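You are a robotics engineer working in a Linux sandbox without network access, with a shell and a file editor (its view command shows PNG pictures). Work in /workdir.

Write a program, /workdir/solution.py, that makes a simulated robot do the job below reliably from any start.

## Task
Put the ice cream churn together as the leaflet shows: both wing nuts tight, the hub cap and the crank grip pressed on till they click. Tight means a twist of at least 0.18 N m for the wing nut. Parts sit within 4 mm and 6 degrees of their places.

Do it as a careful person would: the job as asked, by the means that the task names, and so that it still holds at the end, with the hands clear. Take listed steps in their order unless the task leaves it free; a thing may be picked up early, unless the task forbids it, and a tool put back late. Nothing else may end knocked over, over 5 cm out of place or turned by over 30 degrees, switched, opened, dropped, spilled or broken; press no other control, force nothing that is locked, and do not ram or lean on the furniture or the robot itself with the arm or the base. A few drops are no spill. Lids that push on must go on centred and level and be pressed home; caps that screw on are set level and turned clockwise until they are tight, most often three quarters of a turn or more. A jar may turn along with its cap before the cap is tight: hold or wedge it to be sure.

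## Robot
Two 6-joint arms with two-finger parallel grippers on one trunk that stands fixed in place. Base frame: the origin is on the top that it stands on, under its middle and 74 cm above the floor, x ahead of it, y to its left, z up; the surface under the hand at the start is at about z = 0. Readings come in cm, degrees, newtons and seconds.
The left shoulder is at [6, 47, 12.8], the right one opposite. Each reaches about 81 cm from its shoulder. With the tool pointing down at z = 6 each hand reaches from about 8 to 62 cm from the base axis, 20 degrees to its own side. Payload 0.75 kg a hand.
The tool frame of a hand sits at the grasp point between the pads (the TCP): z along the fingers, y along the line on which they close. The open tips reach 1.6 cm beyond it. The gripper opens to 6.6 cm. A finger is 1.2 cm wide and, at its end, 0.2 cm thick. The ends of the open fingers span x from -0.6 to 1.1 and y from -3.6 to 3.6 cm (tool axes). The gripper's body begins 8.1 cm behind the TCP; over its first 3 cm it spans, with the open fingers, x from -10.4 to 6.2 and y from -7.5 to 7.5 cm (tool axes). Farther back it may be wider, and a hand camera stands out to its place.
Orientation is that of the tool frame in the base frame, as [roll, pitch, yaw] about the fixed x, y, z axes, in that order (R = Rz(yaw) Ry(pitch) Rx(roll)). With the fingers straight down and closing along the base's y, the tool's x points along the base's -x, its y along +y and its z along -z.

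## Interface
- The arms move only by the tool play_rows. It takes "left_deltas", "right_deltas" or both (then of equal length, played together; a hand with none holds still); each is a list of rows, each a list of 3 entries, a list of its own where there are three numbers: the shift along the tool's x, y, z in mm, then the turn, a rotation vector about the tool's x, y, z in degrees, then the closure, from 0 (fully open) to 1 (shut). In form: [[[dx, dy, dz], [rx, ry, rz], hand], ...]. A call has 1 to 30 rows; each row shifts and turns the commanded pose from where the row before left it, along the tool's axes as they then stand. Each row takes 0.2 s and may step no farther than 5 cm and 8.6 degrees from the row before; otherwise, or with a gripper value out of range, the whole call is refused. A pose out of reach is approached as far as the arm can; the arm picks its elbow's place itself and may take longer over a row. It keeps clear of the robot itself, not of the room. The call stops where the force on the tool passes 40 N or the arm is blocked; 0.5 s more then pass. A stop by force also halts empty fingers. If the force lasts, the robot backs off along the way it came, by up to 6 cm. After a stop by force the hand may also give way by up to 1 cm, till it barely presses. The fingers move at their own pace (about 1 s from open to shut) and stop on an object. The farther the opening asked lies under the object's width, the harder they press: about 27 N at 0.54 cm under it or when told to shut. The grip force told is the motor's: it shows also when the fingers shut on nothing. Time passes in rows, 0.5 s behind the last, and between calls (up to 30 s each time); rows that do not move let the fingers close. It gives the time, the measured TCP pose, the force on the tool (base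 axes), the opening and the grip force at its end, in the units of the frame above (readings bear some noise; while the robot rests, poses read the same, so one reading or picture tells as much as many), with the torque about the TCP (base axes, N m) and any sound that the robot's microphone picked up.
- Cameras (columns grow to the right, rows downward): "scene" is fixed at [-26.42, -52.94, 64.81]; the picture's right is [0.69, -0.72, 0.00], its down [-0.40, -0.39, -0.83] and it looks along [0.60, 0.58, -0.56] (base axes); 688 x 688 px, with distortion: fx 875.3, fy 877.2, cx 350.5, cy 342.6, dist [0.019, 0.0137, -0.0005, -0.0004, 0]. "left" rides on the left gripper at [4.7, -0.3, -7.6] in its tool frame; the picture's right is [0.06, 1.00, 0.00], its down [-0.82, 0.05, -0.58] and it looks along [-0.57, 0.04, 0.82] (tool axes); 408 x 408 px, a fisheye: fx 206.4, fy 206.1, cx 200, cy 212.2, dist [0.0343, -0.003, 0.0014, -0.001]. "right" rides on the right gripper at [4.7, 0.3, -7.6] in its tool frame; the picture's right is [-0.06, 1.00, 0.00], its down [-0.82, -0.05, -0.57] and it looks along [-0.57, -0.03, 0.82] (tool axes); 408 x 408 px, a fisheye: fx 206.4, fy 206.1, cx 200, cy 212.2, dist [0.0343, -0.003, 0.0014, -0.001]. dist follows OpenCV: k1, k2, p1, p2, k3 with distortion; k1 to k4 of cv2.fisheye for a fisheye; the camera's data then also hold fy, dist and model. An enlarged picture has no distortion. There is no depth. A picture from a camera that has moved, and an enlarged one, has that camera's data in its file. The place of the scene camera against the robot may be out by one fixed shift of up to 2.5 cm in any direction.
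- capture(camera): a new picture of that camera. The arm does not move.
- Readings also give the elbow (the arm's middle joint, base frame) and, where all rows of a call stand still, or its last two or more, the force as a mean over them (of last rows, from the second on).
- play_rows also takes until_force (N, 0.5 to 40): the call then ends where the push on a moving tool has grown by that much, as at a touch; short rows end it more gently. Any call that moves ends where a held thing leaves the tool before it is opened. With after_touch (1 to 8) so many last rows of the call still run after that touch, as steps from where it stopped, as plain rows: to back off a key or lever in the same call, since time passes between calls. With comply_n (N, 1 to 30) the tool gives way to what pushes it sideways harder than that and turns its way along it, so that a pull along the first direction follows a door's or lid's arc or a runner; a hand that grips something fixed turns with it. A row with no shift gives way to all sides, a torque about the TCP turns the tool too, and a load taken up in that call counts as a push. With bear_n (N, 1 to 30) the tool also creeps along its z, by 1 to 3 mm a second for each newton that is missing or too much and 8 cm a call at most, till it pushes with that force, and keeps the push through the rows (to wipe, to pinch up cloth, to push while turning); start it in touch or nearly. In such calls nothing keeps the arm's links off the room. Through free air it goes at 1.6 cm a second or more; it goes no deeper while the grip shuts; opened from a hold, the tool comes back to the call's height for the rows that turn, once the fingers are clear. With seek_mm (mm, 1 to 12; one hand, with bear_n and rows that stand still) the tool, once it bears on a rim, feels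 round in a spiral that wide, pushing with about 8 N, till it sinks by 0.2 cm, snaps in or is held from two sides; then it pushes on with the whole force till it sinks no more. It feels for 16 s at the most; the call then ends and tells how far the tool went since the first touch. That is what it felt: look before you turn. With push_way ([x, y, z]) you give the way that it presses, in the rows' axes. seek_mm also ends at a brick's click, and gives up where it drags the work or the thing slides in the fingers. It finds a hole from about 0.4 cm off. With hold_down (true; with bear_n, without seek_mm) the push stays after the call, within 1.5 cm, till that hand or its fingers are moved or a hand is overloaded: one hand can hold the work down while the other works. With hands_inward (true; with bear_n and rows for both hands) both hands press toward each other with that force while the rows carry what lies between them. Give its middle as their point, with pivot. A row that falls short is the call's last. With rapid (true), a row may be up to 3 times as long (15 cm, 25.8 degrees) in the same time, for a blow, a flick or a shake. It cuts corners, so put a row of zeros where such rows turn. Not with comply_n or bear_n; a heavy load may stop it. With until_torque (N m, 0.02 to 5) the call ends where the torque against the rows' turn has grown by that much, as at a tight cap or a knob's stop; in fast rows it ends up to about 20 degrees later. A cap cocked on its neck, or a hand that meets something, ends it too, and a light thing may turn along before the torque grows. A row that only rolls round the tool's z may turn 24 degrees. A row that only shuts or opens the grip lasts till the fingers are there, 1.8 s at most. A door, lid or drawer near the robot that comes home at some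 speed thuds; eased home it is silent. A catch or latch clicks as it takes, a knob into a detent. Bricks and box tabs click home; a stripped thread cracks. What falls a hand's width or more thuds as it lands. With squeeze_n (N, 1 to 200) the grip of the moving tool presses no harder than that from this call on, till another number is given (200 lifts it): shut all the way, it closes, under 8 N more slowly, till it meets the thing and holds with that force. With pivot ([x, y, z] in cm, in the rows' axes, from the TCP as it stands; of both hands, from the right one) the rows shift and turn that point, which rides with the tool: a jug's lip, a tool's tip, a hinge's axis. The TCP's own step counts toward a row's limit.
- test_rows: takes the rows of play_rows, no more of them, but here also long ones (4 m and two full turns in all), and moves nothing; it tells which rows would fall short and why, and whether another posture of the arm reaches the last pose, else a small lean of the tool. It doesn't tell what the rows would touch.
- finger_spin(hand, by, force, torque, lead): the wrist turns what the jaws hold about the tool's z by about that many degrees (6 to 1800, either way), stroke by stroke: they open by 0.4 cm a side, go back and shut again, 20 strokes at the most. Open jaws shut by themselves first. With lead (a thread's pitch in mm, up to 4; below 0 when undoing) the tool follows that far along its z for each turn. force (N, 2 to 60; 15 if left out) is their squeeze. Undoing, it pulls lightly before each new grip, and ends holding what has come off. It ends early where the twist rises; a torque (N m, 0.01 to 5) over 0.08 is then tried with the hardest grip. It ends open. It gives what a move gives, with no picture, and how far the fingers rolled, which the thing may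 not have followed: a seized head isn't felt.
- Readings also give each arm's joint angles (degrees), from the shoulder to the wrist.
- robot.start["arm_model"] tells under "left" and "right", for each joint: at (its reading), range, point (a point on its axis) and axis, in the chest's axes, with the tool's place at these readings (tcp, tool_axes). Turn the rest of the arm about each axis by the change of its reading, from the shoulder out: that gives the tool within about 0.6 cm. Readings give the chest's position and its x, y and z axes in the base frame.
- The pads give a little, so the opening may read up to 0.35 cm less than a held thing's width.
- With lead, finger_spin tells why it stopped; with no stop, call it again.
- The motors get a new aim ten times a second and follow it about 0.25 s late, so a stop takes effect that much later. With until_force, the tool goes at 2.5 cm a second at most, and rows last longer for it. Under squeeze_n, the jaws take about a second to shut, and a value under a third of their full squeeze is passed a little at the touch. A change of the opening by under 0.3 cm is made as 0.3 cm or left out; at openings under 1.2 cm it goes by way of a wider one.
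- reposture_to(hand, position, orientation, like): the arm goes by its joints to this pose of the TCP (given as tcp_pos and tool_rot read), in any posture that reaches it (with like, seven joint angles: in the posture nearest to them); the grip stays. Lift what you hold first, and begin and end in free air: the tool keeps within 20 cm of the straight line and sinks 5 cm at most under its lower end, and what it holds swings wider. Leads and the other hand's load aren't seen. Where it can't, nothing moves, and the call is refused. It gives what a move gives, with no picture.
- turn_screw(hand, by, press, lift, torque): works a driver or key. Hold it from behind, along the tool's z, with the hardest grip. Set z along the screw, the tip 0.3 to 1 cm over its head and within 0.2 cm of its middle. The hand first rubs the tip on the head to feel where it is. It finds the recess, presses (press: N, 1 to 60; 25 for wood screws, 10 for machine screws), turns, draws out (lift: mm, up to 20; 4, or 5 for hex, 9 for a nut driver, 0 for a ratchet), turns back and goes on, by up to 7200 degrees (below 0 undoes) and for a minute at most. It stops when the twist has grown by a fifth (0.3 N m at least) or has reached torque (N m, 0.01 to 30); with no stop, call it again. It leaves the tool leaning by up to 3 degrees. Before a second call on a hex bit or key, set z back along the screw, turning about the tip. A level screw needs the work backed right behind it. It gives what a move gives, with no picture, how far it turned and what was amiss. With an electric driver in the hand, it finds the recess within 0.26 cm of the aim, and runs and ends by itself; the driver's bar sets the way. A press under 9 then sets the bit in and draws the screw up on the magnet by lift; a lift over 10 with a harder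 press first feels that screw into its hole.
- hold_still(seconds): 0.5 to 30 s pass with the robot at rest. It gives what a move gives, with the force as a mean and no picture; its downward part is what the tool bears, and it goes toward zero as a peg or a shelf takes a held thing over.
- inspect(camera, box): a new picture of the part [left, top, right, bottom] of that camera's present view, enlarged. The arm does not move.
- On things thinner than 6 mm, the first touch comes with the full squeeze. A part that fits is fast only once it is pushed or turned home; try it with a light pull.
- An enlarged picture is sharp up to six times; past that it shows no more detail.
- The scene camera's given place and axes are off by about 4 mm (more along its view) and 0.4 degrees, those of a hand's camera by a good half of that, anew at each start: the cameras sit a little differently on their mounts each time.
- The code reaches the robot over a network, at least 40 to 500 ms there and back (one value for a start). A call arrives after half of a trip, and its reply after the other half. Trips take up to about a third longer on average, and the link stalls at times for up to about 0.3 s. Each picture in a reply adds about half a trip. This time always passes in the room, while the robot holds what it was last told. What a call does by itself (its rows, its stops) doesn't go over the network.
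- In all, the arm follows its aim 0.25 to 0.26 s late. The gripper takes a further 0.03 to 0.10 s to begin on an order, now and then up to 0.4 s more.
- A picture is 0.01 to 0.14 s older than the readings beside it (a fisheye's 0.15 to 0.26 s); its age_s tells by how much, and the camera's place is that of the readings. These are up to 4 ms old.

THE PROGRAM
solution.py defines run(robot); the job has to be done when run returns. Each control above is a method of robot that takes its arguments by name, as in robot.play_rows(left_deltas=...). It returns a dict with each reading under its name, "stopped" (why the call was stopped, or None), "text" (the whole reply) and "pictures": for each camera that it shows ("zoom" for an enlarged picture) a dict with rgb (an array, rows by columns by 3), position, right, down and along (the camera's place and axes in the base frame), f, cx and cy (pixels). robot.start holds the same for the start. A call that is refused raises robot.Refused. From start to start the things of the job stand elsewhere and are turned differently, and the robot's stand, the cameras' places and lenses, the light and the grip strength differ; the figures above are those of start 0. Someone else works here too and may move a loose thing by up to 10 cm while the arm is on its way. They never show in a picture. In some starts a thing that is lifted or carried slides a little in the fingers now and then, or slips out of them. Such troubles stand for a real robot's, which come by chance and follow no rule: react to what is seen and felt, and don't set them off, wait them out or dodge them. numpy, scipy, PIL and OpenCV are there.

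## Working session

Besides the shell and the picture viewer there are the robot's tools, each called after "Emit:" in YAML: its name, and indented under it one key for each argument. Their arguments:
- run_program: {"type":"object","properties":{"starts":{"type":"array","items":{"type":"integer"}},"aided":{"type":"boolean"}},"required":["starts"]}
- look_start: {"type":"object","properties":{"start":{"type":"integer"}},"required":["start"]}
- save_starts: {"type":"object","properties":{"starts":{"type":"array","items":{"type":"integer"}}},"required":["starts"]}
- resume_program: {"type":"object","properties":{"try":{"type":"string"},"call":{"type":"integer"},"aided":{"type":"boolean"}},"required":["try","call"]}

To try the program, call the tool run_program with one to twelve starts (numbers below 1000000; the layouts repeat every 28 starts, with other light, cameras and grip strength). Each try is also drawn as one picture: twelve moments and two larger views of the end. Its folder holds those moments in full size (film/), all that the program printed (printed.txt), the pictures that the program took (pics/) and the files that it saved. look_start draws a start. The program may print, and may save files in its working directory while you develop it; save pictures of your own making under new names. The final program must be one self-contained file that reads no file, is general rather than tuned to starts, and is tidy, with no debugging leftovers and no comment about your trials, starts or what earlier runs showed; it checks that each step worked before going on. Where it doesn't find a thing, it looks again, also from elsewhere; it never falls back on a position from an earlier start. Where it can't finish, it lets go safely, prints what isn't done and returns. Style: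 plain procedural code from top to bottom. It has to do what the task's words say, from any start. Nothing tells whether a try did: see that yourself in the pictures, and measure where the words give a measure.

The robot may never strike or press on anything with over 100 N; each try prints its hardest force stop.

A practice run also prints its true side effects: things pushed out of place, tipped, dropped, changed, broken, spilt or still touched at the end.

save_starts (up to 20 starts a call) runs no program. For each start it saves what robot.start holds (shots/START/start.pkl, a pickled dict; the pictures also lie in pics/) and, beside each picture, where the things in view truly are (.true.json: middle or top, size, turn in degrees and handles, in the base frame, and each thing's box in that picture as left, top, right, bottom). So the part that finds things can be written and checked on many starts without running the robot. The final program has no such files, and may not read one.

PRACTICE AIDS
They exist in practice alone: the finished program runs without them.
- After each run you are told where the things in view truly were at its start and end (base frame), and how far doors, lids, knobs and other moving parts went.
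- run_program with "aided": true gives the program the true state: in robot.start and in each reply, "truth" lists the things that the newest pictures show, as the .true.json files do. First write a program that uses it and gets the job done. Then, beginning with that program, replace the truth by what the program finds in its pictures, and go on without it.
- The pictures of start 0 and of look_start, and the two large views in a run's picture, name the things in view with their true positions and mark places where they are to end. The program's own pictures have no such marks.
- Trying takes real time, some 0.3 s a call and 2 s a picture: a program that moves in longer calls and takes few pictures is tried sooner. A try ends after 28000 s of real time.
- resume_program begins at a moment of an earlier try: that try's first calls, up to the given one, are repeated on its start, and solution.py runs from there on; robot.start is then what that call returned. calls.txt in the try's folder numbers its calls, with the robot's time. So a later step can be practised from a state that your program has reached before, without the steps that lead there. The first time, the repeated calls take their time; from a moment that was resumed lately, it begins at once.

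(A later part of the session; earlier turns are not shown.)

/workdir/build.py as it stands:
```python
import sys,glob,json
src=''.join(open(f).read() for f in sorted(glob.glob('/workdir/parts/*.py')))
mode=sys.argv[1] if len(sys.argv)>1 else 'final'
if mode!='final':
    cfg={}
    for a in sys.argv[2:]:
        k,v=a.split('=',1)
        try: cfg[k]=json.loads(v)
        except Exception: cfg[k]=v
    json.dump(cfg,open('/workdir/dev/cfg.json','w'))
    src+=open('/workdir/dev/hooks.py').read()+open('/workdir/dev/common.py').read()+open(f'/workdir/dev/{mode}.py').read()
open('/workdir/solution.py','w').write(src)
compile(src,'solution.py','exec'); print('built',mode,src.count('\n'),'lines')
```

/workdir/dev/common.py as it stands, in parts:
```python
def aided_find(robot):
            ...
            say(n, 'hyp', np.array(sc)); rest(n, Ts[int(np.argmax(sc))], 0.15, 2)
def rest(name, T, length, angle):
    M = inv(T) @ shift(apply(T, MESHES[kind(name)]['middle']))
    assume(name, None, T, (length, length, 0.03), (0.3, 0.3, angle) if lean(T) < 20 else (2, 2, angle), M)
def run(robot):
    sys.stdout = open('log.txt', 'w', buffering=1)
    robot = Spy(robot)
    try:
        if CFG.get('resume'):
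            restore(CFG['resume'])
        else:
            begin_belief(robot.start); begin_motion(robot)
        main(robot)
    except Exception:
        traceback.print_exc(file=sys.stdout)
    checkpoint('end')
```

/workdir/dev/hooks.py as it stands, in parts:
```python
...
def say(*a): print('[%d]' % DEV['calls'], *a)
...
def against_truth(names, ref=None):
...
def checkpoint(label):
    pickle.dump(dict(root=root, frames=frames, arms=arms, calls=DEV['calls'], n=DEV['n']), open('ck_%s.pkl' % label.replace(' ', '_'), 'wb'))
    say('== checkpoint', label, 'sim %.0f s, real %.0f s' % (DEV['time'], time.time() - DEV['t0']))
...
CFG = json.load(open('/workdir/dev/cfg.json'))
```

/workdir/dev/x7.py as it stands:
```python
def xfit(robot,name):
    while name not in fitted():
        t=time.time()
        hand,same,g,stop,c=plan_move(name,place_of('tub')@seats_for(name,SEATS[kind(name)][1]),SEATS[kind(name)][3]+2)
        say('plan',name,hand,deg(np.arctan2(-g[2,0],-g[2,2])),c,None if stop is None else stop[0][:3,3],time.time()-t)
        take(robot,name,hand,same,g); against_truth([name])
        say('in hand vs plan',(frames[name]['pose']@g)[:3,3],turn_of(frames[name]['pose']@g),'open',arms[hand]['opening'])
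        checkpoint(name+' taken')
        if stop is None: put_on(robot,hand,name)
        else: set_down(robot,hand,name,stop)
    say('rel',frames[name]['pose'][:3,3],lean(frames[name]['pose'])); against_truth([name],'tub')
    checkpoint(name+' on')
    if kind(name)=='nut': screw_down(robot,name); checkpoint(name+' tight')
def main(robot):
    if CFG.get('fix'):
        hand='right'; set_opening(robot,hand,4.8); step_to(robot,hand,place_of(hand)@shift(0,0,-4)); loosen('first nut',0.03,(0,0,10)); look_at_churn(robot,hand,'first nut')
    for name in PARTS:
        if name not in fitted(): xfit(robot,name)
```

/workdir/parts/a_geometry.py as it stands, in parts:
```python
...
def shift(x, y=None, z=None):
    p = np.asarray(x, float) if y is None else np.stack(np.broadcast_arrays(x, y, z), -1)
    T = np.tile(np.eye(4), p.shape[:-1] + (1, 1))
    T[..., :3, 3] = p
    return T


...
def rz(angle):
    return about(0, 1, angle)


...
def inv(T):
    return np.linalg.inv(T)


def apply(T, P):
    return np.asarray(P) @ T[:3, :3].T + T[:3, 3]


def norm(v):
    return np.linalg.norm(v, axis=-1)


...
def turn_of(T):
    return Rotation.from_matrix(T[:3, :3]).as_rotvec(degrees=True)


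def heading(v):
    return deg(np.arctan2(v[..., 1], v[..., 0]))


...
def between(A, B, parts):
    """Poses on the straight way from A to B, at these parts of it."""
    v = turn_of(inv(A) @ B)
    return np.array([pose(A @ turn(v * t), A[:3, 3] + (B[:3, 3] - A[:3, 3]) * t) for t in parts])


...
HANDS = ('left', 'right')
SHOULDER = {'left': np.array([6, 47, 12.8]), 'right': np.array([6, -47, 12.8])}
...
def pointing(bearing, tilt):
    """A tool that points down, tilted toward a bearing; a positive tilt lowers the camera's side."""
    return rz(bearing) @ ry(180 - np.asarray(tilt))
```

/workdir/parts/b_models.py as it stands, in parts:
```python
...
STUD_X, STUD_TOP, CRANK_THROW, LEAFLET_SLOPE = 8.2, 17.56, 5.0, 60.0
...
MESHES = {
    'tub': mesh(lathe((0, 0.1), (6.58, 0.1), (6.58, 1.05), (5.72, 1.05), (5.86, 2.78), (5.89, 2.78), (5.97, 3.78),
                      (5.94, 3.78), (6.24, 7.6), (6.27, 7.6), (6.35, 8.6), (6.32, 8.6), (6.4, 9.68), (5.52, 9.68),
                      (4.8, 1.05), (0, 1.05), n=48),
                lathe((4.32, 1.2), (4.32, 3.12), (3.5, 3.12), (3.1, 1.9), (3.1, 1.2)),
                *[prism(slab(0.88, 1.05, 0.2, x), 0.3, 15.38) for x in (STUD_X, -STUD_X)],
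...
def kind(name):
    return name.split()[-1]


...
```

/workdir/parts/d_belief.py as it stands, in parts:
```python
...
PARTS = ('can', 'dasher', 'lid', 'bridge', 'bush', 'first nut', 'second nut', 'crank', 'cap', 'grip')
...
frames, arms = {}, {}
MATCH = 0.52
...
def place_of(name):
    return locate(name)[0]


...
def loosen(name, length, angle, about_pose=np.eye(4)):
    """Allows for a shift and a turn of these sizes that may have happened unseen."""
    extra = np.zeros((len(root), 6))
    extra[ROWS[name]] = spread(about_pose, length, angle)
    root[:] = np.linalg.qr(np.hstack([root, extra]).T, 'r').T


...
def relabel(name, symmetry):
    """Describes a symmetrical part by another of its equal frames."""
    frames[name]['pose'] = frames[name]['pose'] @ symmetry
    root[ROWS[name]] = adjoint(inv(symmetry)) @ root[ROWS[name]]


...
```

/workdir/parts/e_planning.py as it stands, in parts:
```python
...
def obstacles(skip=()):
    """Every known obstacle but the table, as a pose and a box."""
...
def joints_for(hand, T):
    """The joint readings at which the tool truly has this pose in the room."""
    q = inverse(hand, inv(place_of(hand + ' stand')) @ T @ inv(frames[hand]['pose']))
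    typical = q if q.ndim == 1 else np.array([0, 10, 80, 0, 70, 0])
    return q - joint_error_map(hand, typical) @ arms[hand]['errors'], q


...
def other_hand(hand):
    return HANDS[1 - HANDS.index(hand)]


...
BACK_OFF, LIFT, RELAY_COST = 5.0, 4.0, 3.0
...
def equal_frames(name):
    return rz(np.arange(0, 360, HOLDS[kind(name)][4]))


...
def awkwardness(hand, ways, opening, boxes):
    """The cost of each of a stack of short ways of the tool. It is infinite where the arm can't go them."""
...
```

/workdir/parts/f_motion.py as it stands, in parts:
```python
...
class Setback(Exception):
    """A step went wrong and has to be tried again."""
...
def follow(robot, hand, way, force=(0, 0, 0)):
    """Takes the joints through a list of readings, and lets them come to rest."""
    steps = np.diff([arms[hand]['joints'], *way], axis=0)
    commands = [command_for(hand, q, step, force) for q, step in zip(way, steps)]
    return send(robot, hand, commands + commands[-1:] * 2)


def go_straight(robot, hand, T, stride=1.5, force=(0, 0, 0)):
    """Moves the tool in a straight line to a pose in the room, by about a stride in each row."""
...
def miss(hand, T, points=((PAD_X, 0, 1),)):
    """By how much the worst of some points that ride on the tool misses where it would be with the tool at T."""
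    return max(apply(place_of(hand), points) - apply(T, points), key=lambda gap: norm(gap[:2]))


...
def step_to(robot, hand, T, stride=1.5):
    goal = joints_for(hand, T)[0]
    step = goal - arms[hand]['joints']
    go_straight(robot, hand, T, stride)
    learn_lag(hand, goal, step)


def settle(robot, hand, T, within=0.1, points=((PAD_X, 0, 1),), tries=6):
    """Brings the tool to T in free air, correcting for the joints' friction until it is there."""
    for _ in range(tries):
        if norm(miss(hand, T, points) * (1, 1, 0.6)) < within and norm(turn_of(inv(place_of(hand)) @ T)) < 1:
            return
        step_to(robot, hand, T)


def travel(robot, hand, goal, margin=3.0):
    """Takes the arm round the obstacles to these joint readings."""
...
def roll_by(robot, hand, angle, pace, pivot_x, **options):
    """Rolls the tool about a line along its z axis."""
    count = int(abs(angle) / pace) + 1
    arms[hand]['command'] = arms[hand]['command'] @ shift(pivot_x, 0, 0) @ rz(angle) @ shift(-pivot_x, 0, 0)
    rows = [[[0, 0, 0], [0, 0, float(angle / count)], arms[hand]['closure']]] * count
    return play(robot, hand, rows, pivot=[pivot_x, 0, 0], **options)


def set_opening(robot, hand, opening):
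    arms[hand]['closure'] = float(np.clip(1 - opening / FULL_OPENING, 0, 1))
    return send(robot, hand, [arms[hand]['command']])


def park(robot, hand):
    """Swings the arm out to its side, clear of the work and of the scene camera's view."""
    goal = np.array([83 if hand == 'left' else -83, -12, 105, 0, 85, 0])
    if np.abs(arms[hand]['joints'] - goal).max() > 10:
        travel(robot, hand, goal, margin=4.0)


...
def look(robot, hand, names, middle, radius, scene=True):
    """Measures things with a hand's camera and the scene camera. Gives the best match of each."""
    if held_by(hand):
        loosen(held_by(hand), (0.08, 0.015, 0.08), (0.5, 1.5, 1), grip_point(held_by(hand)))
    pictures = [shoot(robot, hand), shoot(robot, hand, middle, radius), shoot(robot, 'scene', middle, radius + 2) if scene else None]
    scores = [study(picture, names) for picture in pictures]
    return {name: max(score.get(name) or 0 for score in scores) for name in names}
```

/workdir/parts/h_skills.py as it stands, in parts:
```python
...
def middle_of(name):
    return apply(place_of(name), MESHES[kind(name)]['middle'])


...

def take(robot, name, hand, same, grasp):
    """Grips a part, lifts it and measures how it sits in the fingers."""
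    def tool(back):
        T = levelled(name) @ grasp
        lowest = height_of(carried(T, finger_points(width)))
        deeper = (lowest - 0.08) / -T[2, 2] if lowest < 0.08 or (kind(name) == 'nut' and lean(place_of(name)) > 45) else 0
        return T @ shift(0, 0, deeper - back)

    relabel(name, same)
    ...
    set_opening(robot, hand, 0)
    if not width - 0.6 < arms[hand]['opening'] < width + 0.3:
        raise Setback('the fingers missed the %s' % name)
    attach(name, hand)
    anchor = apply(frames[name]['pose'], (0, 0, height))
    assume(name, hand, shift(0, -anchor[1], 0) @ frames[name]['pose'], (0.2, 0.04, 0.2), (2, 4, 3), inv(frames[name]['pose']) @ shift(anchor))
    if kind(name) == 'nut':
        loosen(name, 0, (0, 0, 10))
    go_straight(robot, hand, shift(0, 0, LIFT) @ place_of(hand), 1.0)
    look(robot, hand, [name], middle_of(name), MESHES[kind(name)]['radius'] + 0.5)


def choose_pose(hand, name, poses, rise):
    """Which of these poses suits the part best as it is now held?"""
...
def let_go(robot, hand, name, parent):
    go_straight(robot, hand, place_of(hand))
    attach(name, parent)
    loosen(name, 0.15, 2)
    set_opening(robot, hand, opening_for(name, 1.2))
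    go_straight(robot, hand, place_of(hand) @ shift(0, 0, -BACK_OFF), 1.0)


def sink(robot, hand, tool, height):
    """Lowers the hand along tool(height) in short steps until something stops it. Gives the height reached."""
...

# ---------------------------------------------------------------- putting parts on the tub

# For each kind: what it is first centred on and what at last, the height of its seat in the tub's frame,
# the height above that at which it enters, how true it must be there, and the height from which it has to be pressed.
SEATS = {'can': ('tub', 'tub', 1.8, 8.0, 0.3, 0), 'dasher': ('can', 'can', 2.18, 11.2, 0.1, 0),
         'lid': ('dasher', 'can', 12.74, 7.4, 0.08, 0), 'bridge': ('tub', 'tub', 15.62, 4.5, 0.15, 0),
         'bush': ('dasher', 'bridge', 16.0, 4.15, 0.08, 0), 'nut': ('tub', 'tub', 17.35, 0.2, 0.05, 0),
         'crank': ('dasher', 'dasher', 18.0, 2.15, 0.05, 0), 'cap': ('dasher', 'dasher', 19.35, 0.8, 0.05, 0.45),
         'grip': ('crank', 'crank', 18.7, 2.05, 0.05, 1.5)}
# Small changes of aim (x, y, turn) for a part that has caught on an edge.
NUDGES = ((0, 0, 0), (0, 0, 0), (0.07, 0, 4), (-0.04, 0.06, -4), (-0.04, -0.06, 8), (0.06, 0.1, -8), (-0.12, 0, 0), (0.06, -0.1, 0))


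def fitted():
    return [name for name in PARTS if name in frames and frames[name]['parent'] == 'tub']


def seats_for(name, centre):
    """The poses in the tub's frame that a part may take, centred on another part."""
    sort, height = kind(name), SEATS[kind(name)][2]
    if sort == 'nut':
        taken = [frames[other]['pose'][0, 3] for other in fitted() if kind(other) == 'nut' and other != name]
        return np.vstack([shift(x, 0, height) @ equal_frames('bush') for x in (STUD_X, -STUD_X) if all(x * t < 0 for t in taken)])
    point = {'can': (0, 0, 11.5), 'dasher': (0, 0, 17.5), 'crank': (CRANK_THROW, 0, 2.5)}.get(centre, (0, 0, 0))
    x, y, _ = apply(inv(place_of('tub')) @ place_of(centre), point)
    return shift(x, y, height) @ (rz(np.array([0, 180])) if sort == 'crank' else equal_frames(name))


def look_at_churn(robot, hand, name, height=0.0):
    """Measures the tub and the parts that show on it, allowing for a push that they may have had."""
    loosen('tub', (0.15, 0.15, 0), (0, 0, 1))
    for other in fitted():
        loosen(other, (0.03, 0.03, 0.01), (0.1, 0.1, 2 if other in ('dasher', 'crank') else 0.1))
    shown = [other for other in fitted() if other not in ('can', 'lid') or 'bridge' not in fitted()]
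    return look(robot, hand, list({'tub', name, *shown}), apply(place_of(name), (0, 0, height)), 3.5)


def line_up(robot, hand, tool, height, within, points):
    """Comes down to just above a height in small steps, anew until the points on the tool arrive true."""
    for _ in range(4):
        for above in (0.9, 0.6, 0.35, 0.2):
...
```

```bash
cd /workdir; python - <<'E'
s=open('parts/h_skills.py').read()
s=s[:s.index('# ---------------------------------------------------------------- putting parts on the tub')]
s=s.replace("def take(robot, name, hand, same, grasp):","def take(robot, name, hand, same, grasp, lift):").replace("go_straight(robot, hand, shift(0, 0, LIFT) @ place_of(hand), 1.0)\n    look(robot, hand, [name], middle_of(name), MESHES[kind(name)]['radius'] + 0.5)",
"go_straight(robot, hand, shift(0, 0, lift) @ place_of(hand), 1.0)\n    look(robot, hand, [name], apply(place_of(name), (0, 0, height)), 3.5)")
s+='''# ---------------------------------------------------------------- putting parts on the tub

# For each kind: what it is first centred on and what at last, the height of its seat in the tub's frame,
# the height above that at which it enters, how true it must be there, and how high it may stay when let go.
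SEATS = {'can': ('tub', 'tub', 1.8, 8.0, 0.3, 0.3), 'dasher': ('can', 'can', 2.18, 11.2, 0.12, 0.3),
         'lid': ('dasher', 'can', 12.74, 7.4, 0.12, 0.3), 'bridge': ('tub', 'tub', 15.62, 4.5, 0.2, 0.3),
         'bush': ('dasher', 'bridge', 15.8, 4.35, 0.12, 0.6), 'nut': ('tub', 'tub', 17.35, 0.2, 0.06, 0.17),
         'crank': ('dasher', 'dasher', 17.8, 2.35, 0.08, 0.45), 'cap': ('dasher', 'dasher', 19.3, 0.85, 0.08, 0.45),
         'grip': ('crank', 'crank', 18.5, 2.05, 0.08, 1.5)}


def fitted():
    return [name for name in PARTS if name in frames and frames[name]['parent'] == 'tub']


def seats_for(name, centre):
    """The poses in the tub's frame that a part may take, centred on another part."""
    sort, height = kind(name), SEATS[kind(name)][2]
    if sort == 'nut':
        taken = [frames[other]['pose'][0, 3] for other in fitted() if kind(other) == 'nut' and other != name]
        return np.vstack([shift(x, 0, height) @ equal_frames('bush') for x in (STUD_X, -STUD_X) if all(x * t < 0 for t in taken)])
    T = inv(place_of('tub')) @ place_of(centre)
    if sort == 'grip':
        return T @ shift(CRANK_THROW, 0, 0.7) @ equal_frames(name)
    x, y, _ = apply(T, (0, 0, {'can': 11.5, 'dasher': 17.5}.get(centre, 0)))
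    return shift(x, y, height) @ (rz(np.array([0, 180])) if sort == 'crank' else equal_frames(name))


def off_seat(name):
    """A part's pose as seen from the nearest of its seats."""
    offs = inv(seats_for(name, SEATS[kind(name)][1])) @ inv(place_of('tub')) @ place_of(name)
    return min(offs, key=lambda T: norm(T[:3, 3]) + norm(turn_of(T)) / 100)


def look_at_churn(robot, hand, name, height=0.0):
    """Measures the tub and the parts that show on it, allowing for a push that they may have had."""
    loosen('tub', (0.2, 0.2, 0), (0, 0, 1.5))
    for other in fitted():
        loose = other in ('dasher', 'crank', 'bridge')
        loosen(other, (0.03, 0.03, 0.02), (0.1, 0.1, 2) if loose else 0.1)
    shown = [other for other in fitted() if other not in ('can', 'lid') or 'bridge' not in fitted()]
    return look(robot, hand, sorted({'tub', name, *shown}), apply(place_of(name), (0, 0, height)), 3.5)


def line_up(robot, hand, tool, height, within, points):
    """Comes down to just above a height in small steps, anew until the points on the tool arrive true."""
    for last in (False, False, True):
        for above in (0.9, 0.6, 0.35):
            step_to(robot, hand, tool(height + above), 0.5)
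        say('   lined', miss(hand, tool(height + 0.35), points))
        if last or norm(miss(hand, tool(height + 0.35), points)[:2]) < within:
            return
        step_to(robot, hand, tool(height + 1.3), 0.5)


def feel_round(robot, hand, tool, height, radius, swing):
    """Rubs a part that has caught on an edge round in a spiral, out and back, with a light push."""
    t = np.linspace(0, 1, 28)
    r = radius * np.minimum((t / 0.75) ** 0.7, (1 - t) / 0.25)
    way = [tool(height - 0.05, shift(x, y, 0) @ rz(a)) for x, y, a in zip(r * np.cos(22 * t), r * np.sin(22 * t), swing * np.sin(9.4 * t))]
    follow(robot, hand, [joints_for(hand, T)[0] for T in way], (0, 0, -4))
    say('   felt round', height, '->', height + miss(hand, tool(height))[2])
    return height + miss(hand, tool(height))[2]


def push_down(robot, hand, forces):
    """Pushes straight down, harder and harder, until it clicks. Gives whether it did."""
    T, arms[hand]['clicked'] = place_of(hand), False
    for force in forces:
        r = go_straight(robot, hand, shift(0, 0, min(miss(hand, T)[2], 0) - 0.05) @ T, force=(0, 0, -force))
        say('   press', force, miss(hand, T), r[hand + '_mean force'])
        if arms[hand]['clicked']:
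            break
    return arms[hand]['clicked']


def put_on(robot, hand, name):
    """Carries a held part to the tub, lowers it to its seat and lets go."""
    def tool(height, nudge=np.eye(4)):
        entry, seat = seats_for(name, guide)[k], seats_for(name, base)[k]
        T = between(seat, entry, [np.clip((height - 1.1) / 0.6, 0, 1)])[0] @ shift(0, 0, height) @ nudge
        return place_of('tub') @ T @ inv(frames[name]['pose'])

    guide, base, _, height, within, highest = SEATS[kind(name)]
    k = choose_pose(hand, name, place_of('tub') @ seats_for(name, base), height + 2)
    travel(robot, hand, joints_for(hand, tool(height + 2))[0])
    for _ in range(5):
        for _ in range(2):
            settle(robot, hand, tool(height + 1.2), 0.2, tries=3)
            look_at_churn(robot, hand, name)
            if norm(miss(hand, tool(height + 1.2))) < 0.3:
                break
        holes = [(STUD_X, 0, 0), (-STUD_X, 0, 0)] if name == 'bridge' else [(0, 0, 0)]
        line_up(robot, hand, tool, height, within, apply(frames[name]['pose'], holes))
        height, within = sink(robot, hand, tool, height + 0.35), 0.08
        while height > highest and kind(name) != 'nut':
            caught, height = height, feel_round(robot, hand, tool, height, 0.22, {'crank': 8, 'bridge': 1}.get(name, 0))
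            if height > caught - 0.2:
                break
            height = sink(robot, hand, tool, height)
        say('  stopped at', height); against_truth([name], 'tub')
        if height < highest:
            break
    else:
        raise Setback('the %s does not go in' % name)
    if name == 'bush':
        push_down(robot, hand, (8, 13, 18, 22))
    let_go(robot, hand, name, 'tub')
    if name == 'crank':
        loosen(name, 0, (0, 4, 0))
    look_at_churn(robot, hand, name, 1.0)


# ---------------------------------------------------------------- working with the fingertips

TIP_X = 0.4


def tip_at(point, stance, roll, back=0.0):
    """The tool's pose with its fingertips at a point; a stance is the bearing and the tilt of the tool."""
    return shift(point) @ pointing(*stance) @ rz(roll) @ shift(-TIP_X, 0, -1.6 - back)


def choose_stance(name, point, sweeps, opening):
    """The hand, the stance and the first roll of the sweep that leave the most room."""
    options = [(hand, (heading(point - SHOULDER[hand]) + off, tilt), rolls) for hand in HANDS
               for tilt in (0, 6, 12, 18, 24) for off in range(-90, 91, 45) for rolls in sweeps]
    boxes, costs = obstacles([name]), []
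    for hand, stance, rolls in options:
        ways = np.stack([tip_at(point, stance, rolls, back) for back in (0, 3)], 1)
        costs.append(awkwardness(hand, ways, opening, boxes).max() + (stance[1] / 12) ** 2 + norm(point - SHOULDER[hand]) / 40)
    if not np.isfinite(min(costs)):
        raise Setback('no hand gets at the %s' % name)
    hand, stance, rolls = options[np.argmin(costs)]
    return hand, stance, rolls[0]


def press_home(robot, name):
    """Presses a part from above with the shut fingers until it clicks."""
    def tool(height):
        return tip_at(apply(place_of(name), (0, 0, top)) + (0, 0, height), stance, roll)

    top = MESHES[name]['points'][:, 2].max()
    hand, stance, roll = choose_stance(name, apply(place_of(name), (0, 0, top)), np.array([[-90], [90]]), 0)
    say('stance', hand, stance, roll)
    park(robot, other_hand(hand))
    travel(robot, hand, joints_for(hand, tool(3))[0])
    settle(robot, hand, tool(1.5), 0.2, tries=3)
    look_at_churn(robot, hand, name, top)
    set_opening(robot, hand, 0.2)
    settle(robot, hand, tool(0.6), 0.1)
    say('touch at', sink(robot, hand, tool, 0.6))
    clicked = push_down(robot, hand, (7, 11, 15, 19, 23, 26, 29, 32))
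    go_straight(robot, hand, shift(0, 0, 2.5) @ place_of(hand), 0.4)
    set_opening(robot, hand, 4.8)
    loosen(name, (0.1, 0.1, 0.5), 3)
    loosen('crank', 0.1, (1, 3, 5))
    look_at_churn(robot, hand, name, top)
    say('pressed', clicked, off_seat(name)[:3, 3], frames[name]['pose'][:3, 3]); against_truth([name, 'crank', 'bush', 'dasher'], 'tub')
    if not clicked:
        raise Setback('the %s has not clicked' % name)


# The half-open fingers straddle a nut's hub and drive its wings like a fork.
FORK_OPENING, FORK_PLAY, STROKE, NUT_SEAT, PITCH, TIGHT = 2.0, 42, 220, 16.8, 0.1, 0.32


def screw_down(robot, name):
    """Turns a nut that sits on its stud until it is tight."""
    def fork(roll, back=0.0):
        return tip_at(apply(place_of(name), (0, 0, 0.9)), stance, roll, back)

    def roll_of(frame):
        return heading((inv(fork(0)) @ place_of(frame))[:3, 0])

    def across():
        return first - 15 + (roll_of(name) - first + 15) % 180

    sweeps = np.array([[-140], [-110], [-80]]) + np.linspace(0, STROKE + 10, 9)
    hand, stance, first = choose_stance(name, apply(place_of(name), (0, 0, 0.9)), sweeps, 4.6)
    say('stance', hand, stance, first)
    park(robot, other_hand(hand))
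    set_opening(robot, hand, 4.8)
    travel(robot, hand, joints_for(hand, fork(across(), 3))[0])
    settle(robot, hand, fork(across(), 1), 0.2, tries=3)
    for stroke in range(20):
        if stroke % 3 == 1 or stroke == 0 or frames[name]['pose'][2, 3] < NUT_SEAT + 0.12:
            if look_at_churn(robot, hand, name, 1.0)[name] < MATCH:
                raise Setback('the %s is not on its stud' % name)
            say('  nut z', frames[name]['pose'][2, 3]); against_truth([name], 'tub')
        begin, torque = across(), 0.0
        settle(robot, hand, fork(begin), 0.15, tries=2)
        set_opening(robot, hand, FORK_OPENING)
        if frames[name]['pose'][2, 3] > NUT_SEAT + 0.1:
            roll_by(robot, hand, first + STROKE - begin, 22 if stroke else 8, TIP_X, until_torque=0.15)
        while torque < TIGHT and roll_of(hand) < first + STROKE + (15 if torque > 0.1 else -5):
            step = max(np.clip((TIGHT - torque) / 0.016, 3, 18), begin + FORK_PLAY - 10 - roll_of(hand))
            reply = go_straight(robot, hand, fork(roll_of(hand) + step), 2.5)
            torque = -np.dot(reply[hand + '_torque'], place_of(hand)[:3, 2])
            say('    more', roll_of(hand), torque)
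        turned = max(roll_of(hand) - begin - FORK_PLAY, 0)
        relabel(name, shift(0, 0, -turned * PITCH / 360) @ rz(-turned))
        loosen(name, (0.01, 0.01, 0.02), (0.2, 0.2, 8))
        set_opening(robot, hand, 4.8)
        step_to(robot, hand, fork(roll_of(hand) - 5, 4 if torque >= TIGHT else 1))
        if torque >= TIGHT:
            return
        roll_by(robot, hand, across() - roll_of(hand), 22, TIP_X)
    raise Setback('the %s does not get tight' % name)
'''
open('parts/h_skills.py','w').write(s)
s=open('dev/x7.py').read()
s=s.replace("take(robot,name,hand,same,g)","take(robot,name,hand,same,g,LIFT)")
s=s.replace("def main(robot):","    if name in ('cap','grip'): press_home(robot,name); checkpoint(name+' pressed')\ndef main(robot):\n    if not CFG.get('resume'): aided_find(robot)")
s+="    for h in HANDS: park(robot,h)\n"
open('dev/x7.py','w').write(s)
s=open('dev/common.py').read()
a=s.index("def rest(");b=s.index("def run(")
s=s[:a]+"rest=assume_resting\n"+s[b:]
open('dev/common.py','w').write(s)
E
python build.py x7
```

```text
built x7 1582 lines
```

Emit:
run_program:
  starts: [1,4,9,16]
  aided: true

```text
start 1: the program ran to its end; ended at 267 s after 214 calls; force stops 0; side effects: none; picture: runs/027_start1/film.png
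truly, at the start (base frame, cm): churn tub middle [30.8, 10.3, 8.8], turned -105.0 degrees; freezer can middle [19.1, 55.0, 5.8], turned 12.0 degrees; dasher middle [30.8, 26.4, 9.0], turned -61.0 degrees; can lid middle [16.5, 33.5, 1.2], turned 77.0 degrees; churn bridge middle [44.0, 11.4, 0.6], turned -86.0 degrees; brass bush middle [47.5, 7.9, 1.1], turned 93.0 degrees; churn crank middle [37.6, -8.3, 1.4], turned 114.0 degrees; wing nut middle [14.2, 13.7, 0.8], turned -101.0 degrees; wing nut middle [38.2, -24.8, 0.8], turned -106.0 degrees; hub cap middle [16.8, 8.1, 0.9], turned -15.0 degrees; crank grip middle [13.3, 2.5, 1.2], turned 110.0 degrees; dasher block middle [41.8, 39.5, 1.2], turned -90.0 degrees; pump collar middle [37.8, -39.0, 1.7], turned -90.0 degrees; ice cream churn leaflet middle [61.3, 14.9, 13.3], turned -87.0 degrees; dosing cup middle [28.3, -46.0, 2.6], turned -90.0 degrees; square pump jar middle [39.8, -48.0, 5.3], turned -84.0 degrees
truly, at the end (base frame, cm): churn tub middle [30.8, 10.2, 8.8], turned -105.0 degrees; freezer can middle [30.9, 10.2, 7.6], turned -71.0 degrees; dasher middle [30.9, 10.1, 11.2], turned -105.0 degrees; can lid middle [30.8, 10.2, 14.1], turned 75.0 degrees; churn bridge middle [30.8, 10.2, 16.2], turned -105.0 degrees; brass bush middle [47.5, 7.9, 1.1], turned 93.0 degrees; churn crank middle [37.6, -8.3, 1.4], turned 114.0 degrees; wing nut middle [14.2, 13.7, 0.8], turned -101.0 degrees; wing nut middle [38.2, -24.8, 0.8], turned -106.0 degrees; hub cap middle [16.8, 8.1, 0.9], turned -15.0 degrees; crank grip middle [13.3, 2.5, 1.2], turned 110.0 degrees; pump stand middle [32.3, -65.0, 1.5], turned -90.0 degrees; ice cream churn leaflet middle [61.3, 14.9, 13.3], turned -87.0 degrees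; dasher block middle [41.8, 39.5, 1.2], turned -90.0 degrees; dosing cup middle [28.3, -46.0, 2.6], turned -90.0 degrees; pump plunger middle [39.8, -88.5, 6.0], turned -90.0 degrees

start 4: the program ran to its end; ended at 25 s after 13 calls; force stops 0; side effects: none; picture: runs/027_start4/film.png
truly, at the start (base frame, cm): churn tub middle [29.3, 5.2, 8.8], turned -98.0 degrees; freezer can middle [48.0, 43.6, 5.8], turned 25.0 degrees; dasher middle [47.7, 14.9, 9.0], turned -156.0 degrees; can lid middle [29.8, 25.1, 1.2], turned -176.0 degrees; churn bridge middle [42.7, -20.4, 0.6], turned -112.0 degrees; brass bush middle [21.3, 29.8, 1.1], turned 39.0 degrees; churn crank middle [16.2, -2.1, 1.4], turned -9.0 degrees; wing nut middle [48.2, -1.0, 0.8], turned -59.0 degrees; wing nut middle [16.5, 3.2, 0.8], turned 9.0 degrees; hub cap middle [21.2, -28.4, 0.9], turned -144.0 degrees; crank grip middle [30.9, -22.3, 1.2], turned -7.0 degrees; dasher block middle [41.8, 29.5, 1.2], turned -90.0 degrees; ice cream churn leaflet middle [62.7, 5.0, 13.3], turned -90.0 degrees; pump collar middle [37.8, -49.0, 1.7], turned -90.0 degrees
truly, at the end (base frame, cm): churn tub middle [29.3, 5.2, 8.8], turned -98.0 degrees; freezer can middle [55.6, 41.0, 5.8], turned 18.0 degrees; dasher middle [47.7, 14.9, 9.0], turned -156.0 degrees; can lid middle [29.8, 25.1, 1.2], turned -176.0 degrees; churn bridge middle [42.7, -20.4, 0.6], turned -112.0 degrees; brass bush middle [21.3, 29.8, 1.1], turned 39.0 degrees; churn crank middle [16.2, -2.1, 1.4], turned -9.0 degrees; wing nut middle [48.2, -1.0, 0.8], turned -59.0 degrees; wing nut middle [16.5, 3.2, 0.8], turned 9.0 degrees; hub cap middle [21.2, -28.4, 0.9], turned -144.0 degrees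; crank grip middle [30.9, -22.3, 1.2], turned -7.0 degrees; dasher block middle [41.8, 29.5, 1.2], turned -90.0 degrees; pump stand middle [32.3, -75.0, 1.5], turned -90.0 degrees; dosing cup middle [28.3, -56.0, 2.6], turned -90.0 degrees; square pump jar middle [39.8, -58.0, 5.3], turned -84.0 degrees; pump barrel middle [39.8, -89.0, 6.1], turned -90.0 degrees

start 9: the program ran to its end; ended at 186 s after 120 calls; force stops 0; side effects: none; picture: runs/027_start9/film.png
truly, at the start (base frame, cm): churn tub middle [16.5, 2.6, 8.8], turned 97.0 degrees; freezer can middle [33.3, 6.9, 5.8], turned 8.0 degrees; dasher middle [29.1, 14.8, 9.0], turned 10.0 degrees; can lid middle [16.6, 25.6, 1.2], turned 65.0 degrees; churn bridge middle [43.7, -24.7, 0.6], turned 107.0 degrees; brass bush middle [14.4, 17.0, 1.1], turned -81.0 degrees; churn crank middle [14.2, -33.9, 1.4], turned 145.0 degrees; wing nut middle [28.0, 22.4, 0.8], turned -69.0 degrees; wing nut middle [26.2, -14.2, 0.8], turned 0.0 degrees; hub cap middle [6.6, -13.1, 0.9], turned 166.0 degrees; crank grip middle [34.2, -2.6, 1.2], turned -20.0 degrees; pump collar middle [32.8, -49.0, 1.7], turned -90.0 degrees; ice cream churn leaflet middle [56.3, 9.3, 13.3], turned -90.0 degrees; dasher block middle [36.8, 29.5, 1.2], turned -90.0 degrees; square pump jar middle [34.8, -58.0, 5.3], turned -84.0 degrees; dosing cup middle [23.3, -56.0, 2.6], turned -90.0 degrees
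truly, at the end (base frame, cm): churn tub middle [16.5, 2.6, 8.8], turned 97.0 degrees; freezer can middle [16.6, 2.6, 7.6], turned -23.0 degrees; dasher middle [16.6, 2.6, 11.2], turned 7.0 degrees; can lid middle [9.9, 21.6, 1.2], turned 64.0 degrees; churn bridge middle [43.7, -24.7, 0.6], turned 107.0 degrees; brass bush middle [14.4, 17.0, 1.1], turned -81.0 degrees; churn crank middle [14.2, -33.9, 1.4], turned 145.0 degrees; wing nut middle [28.0, 22.4, 0.8], turned -69.0 degrees; wing nut middle [26.2, -14.2, 0.8], turned 0.0 degrees; hub cap middle [6.6, -13.1, 0.9], turned 166.0 degrees; crank grip middle [34.2, -2.6, 1.2], turned -20.0 degrees; dasher block middle [36.8, 29.5, 1.2], turned -90.0 degrees; pump stand middle [27.3, -75.0, 1.5], turned -90.0 degrees; dosing cup middle [23.3, -56.0, 2.6], turned -90.0 degrees; square pump jar middle [34.8, -58.0, 5.3], turned -84.0 degrees; pump barrel middle [34.8, -89.0, 6.1], turned -90.0 degrees

start 16: the program ran to its end; ended at 351 s after 281 calls; force stops 0; side effects: ch bush is still touched; picture: runs/027_start16/film.png
truly, at the start (base frame, cm): churn tub middle [24.5, 6.7, 8.8], turned -1.0 degrees; freezer can middle [29.6, 20.7, 5.8], turned 97.0 degrees; dasher middle [38.3, 10.1, 9.0], turned -74.0 degrees; can lid middle [25.6, 31.8, 1.2], turned 107.0 degrees; churn bridge middle [44.0, -30.6, 0.6], turned -49.0 degrees; brass bush middle [45.3, 8.5, 1.1], turned 12.0 degrees; churn crank middle [32.8, -10.6, 1.4], turned -35.0 degrees; wing nut middle [24.8, -14.9, 0.8], turned -124.0 degrees; wing nut middle [49.5, 3.4, 0.8], turned 70.0 degrees; hub cap middle [19.4, -34.2, 0.9], turned -36.0 degrees; crank grip middle [46.2, -15.0, 1.2], turned 13.0 degrees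; dasher block middle [41.8, 29.5, 1.2], turned -90.0 degrees; ice cream churn leaflet middle [62.7, 5.0, 13.3], turned -90.0 degrees; pump collar middle [37.8, -49.0, 1.7], turned -90.0 degrees; dosing cup middle [28.3, -56.0, 2.6], turned -90.0 degrees
truly, at the end (base frame, cm): churn tub middle [24.5, 6.7, 8.8], turned -1.0 degrees; freezer can middle [24.5, 6.8, 7.6], turned 72.0 degrees; dasher middle [24.5, 6.9, 11.2], turned -89.0 degrees; can lid middle [24.5, 6.9, 13.9], turned 75.0 degrees; churn bridge middle [24.6, 6.8, 16.2], turned 179.0 degrees; brass bush middle [45.3, 8.6, 4.8], turned 15.0 degrees; churn crank middle [32.8, -10.6, 1.4], turned -35.0 degrees; wing nut middle [24.8, -14.9, 0.8], turned -124.0 degrees; wing nut middle [49.5, 3.4, 0.8], turned 70.0 degrees; hub cap middle [19.4, -34.2, 0.9], turned -36.0 degrees; crank grip middle [46.2, -15.0, 1.2], turned 13.0 degrees; ice cream churn leaflet middle [62.7, 5.0, 13.3], turned -90.0 degrees; dasher block middle [41.8, 29.5, 1.2], turned -90.0 degrees; pump stand middle [32.3, -75.0, 1.5], turned -90.0 degrees; dosing cup middle [28.3, -56.0, 2.6], turned -90.0 degrees; square pump jar middle [39.8, -58.0, 5.3], turned -84.0 degrees
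```

```bash
cd /workdir; for r in $(ls -d runs/* | tail -4); do echo "#### $r"; grep -v ' pic \|sink\|lined\|taken\|nut z' $r/log.txt | cut -c1-150 | tail -22; done
```

```text
#### runs/027_start1
[191]   stopped at 1.9589113832276541
[191]    truth bridge [31.1, 10.4, 18.2] yaw -105.0 tilt 0 | belief-truth [-0.14  0.18 -0.05] yaw -105 tilt 1.4
[205]    felt round 2.022130199278244 -> 1.1698263041161456
[208]   stopped at 0.0066769957818546555
[208]    truth bridge [30.8, 10.2, 16.2] yaw -105.0 tilt 0 | belief-truth [-0.12  0.02 -0.  ] yaw -106 tilt 0.0
[214] rel [ 0.12  0.04 15.68] 0.42478912510649536
[214]    truth bridge [30.8, 10.2, 16.2] yaw -105.0 tilt 0 | belief-truth [-0.01 -0.13  0.05] yaw -105 tilt 0.5
[214] == checkpoint bridge on sim 267 s, real 264 s
Traceback (most recent call last):
  File "solution.py", line 1558, in run
    main(robot)
    ~~~~^^^^^^^
  File "solution.py", line 1581, in main
    if name not in fitted(): xfit(robot,name)
                             ~~~~^^^^^^^^^^^^
  File "solution.py", line 1565, in xfit
    hand,same,g,stop,c=plan_move(name,place_of('tub')@seats_for(name,SEATS[kind(name)][1]),SEATS[kind(name)][3]+2)
                       ~~~~~~~~~^^^^^^^^^^^^^^^^^^^^^^^^^^^^^^^^^^^^^^^^^^^^^^^^^^^^^^^^^^^^^^^^^^^^^^^^^^^^^^^^^^
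  File "solution.py", line 956, in plan_move
    raise Setback('no grasp leads the %s to its place' % name)
<run_path>.Setback: no grasp leads the bush to its place
[214] == checkpoint end sim 267 s, real 266 s
#### runs/027_start16
[262] rel [ 0.07  0.05 15.67] 2.580327958352772
[262]    truth bridge [24.6, 6.8, 16.2] yaw 179.0 tilt 0 | belief-truth [-0.04 -0.08  0.04] yaw -0 tilt 2.7
[262] == checkpoint bridge on sim 322 s, real 327 s
[262] plan bush left -10.000000000000007 4.689081318721886 None 0.22508025169372559
[281]    truth bush [45.3, 8.6, 4.7] yaw 15.0 tilt 0 | belief-truth [ 0.03 -0.03  0.14] yaw 87 tilt 1.0
[281] in hand vs plan [-0.    0.03 -0.23] [0.78 1.21 0.25] open 2.48
Traceback (most recent call last):
  File "solution.py", line 1558, in run
    main(robot)
    ~~~~^^^^^^^
  File "solution.py", line 1581, in main
    if name not in fitted(): xfit(robot,name)
                             ~~~~^^^^^^^^^^^^
  File "solution.py", line 1570, in xfit
    if stop is None: put_on(robot,hand,name)
                     ~~~~~~^^^^^^^^^^^^^^^^^
  File "solution.py", line 1332, in put_on
    k = choose_pose(hand, name, place_of('tub') @ seats_for(name, base), height + 2)
  File "solution.py", line 1208, in choose_pose
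    raise Setback('the %s cannot be set down as it is held' % name)
<run_path>.Setback: the bush cannot be set down as it is held
[281] == checkpoint end sim 351 s, real 350 s
#### runs/027_start4
[4] crank hyp [0.79 0.35]
[5] first nut hyp [0.68 0.16 0.16 0.09]
[6] second nut hyp [0.72 0.11 0.28 0.15]
[7] grip hyp [0.1  0.27 0.15 0.62]
[7] plan can left 9.999999999999996 1.0886488520249749 None 0.1618807315826416
Traceback (most recent call last):
  File "solution.py", line 1558, in run
    main(robot)
    ~~~~^^^^^^^
  File "solution.py", line 1581, in main
    if name not in fitted(): xfit(robot,name)
                             ~~~~^^^^^^^^^^^^
  File "solution.py", line 1567, in xfit
    take(robot,name,hand,same,g,LIFT); against_truth([name])
    ~~~~^^^^^^^^^^^^^^^^^^^^^^^^^^^^^
  File "solution.py", line 1187, in take
    raise Setback('the %s is not where it was' % name)
<run_path>.Setback: the can is not where it was
[13] == checkpoint end sim 24 s, real 20 s
#### runs/027_start9
[72]    truth dasher [29.0, 15.0, 12.7] yaw 10.0 tilt 0 | belief-truth [ 0.   -0.08  0.02] yaw -80 tilt 0.4
[72] in hand vs plan [ 0.    0.02 -0.05] [ 0.25 -0.04 -0.07] open 0.92
[105]   stopped at 0.01143680967826094
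[105]    truth dasher [16.6, 2.6, 11.2] yaw 7.0 tilt 0 | belief-truth [-0.03 -0.17 -0.01] yaw -83 tilt 0.5
[111] rel [-0.16 -0.14  2.21] 0.34589210469258547
[111]    truth dasher [16.6, 2.6, 11.2] yaw 7.0 tilt 0 | belief-truth [ 0.03 -0.1   0.01] yaw -83 tilt 0.3
[111] == checkpoint dasher on sim 174 s, real 150 s
[111] plan lid left 9.999999999999996 2.2582480710333868 None 0.22902655601501465
Traceback (most recent call last):
  File "solution.py", line 1558, in run
    main(robot)
    ~~~~^^^^^^^
  File "solution.py", line 1581, in main
    if name not in fitted(): xfit(robot,name)
                             ~~~~^^^^^^^^^^^^
  File "solution.py", line 1567, in xfit
    take(robot,name,hand,same,g,LIFT); against_truth([name])
    ~~~~^^^^^^^^^^^^^^^^^^^^^^^^^^^^^
  File "solution.py", line 1187, in take
    raise Setback('the %s is not where it was' % name)
<run_path>.Setback: the lid is not where it was
[120] == checkpoint end sim 185 s, real 158 s
```

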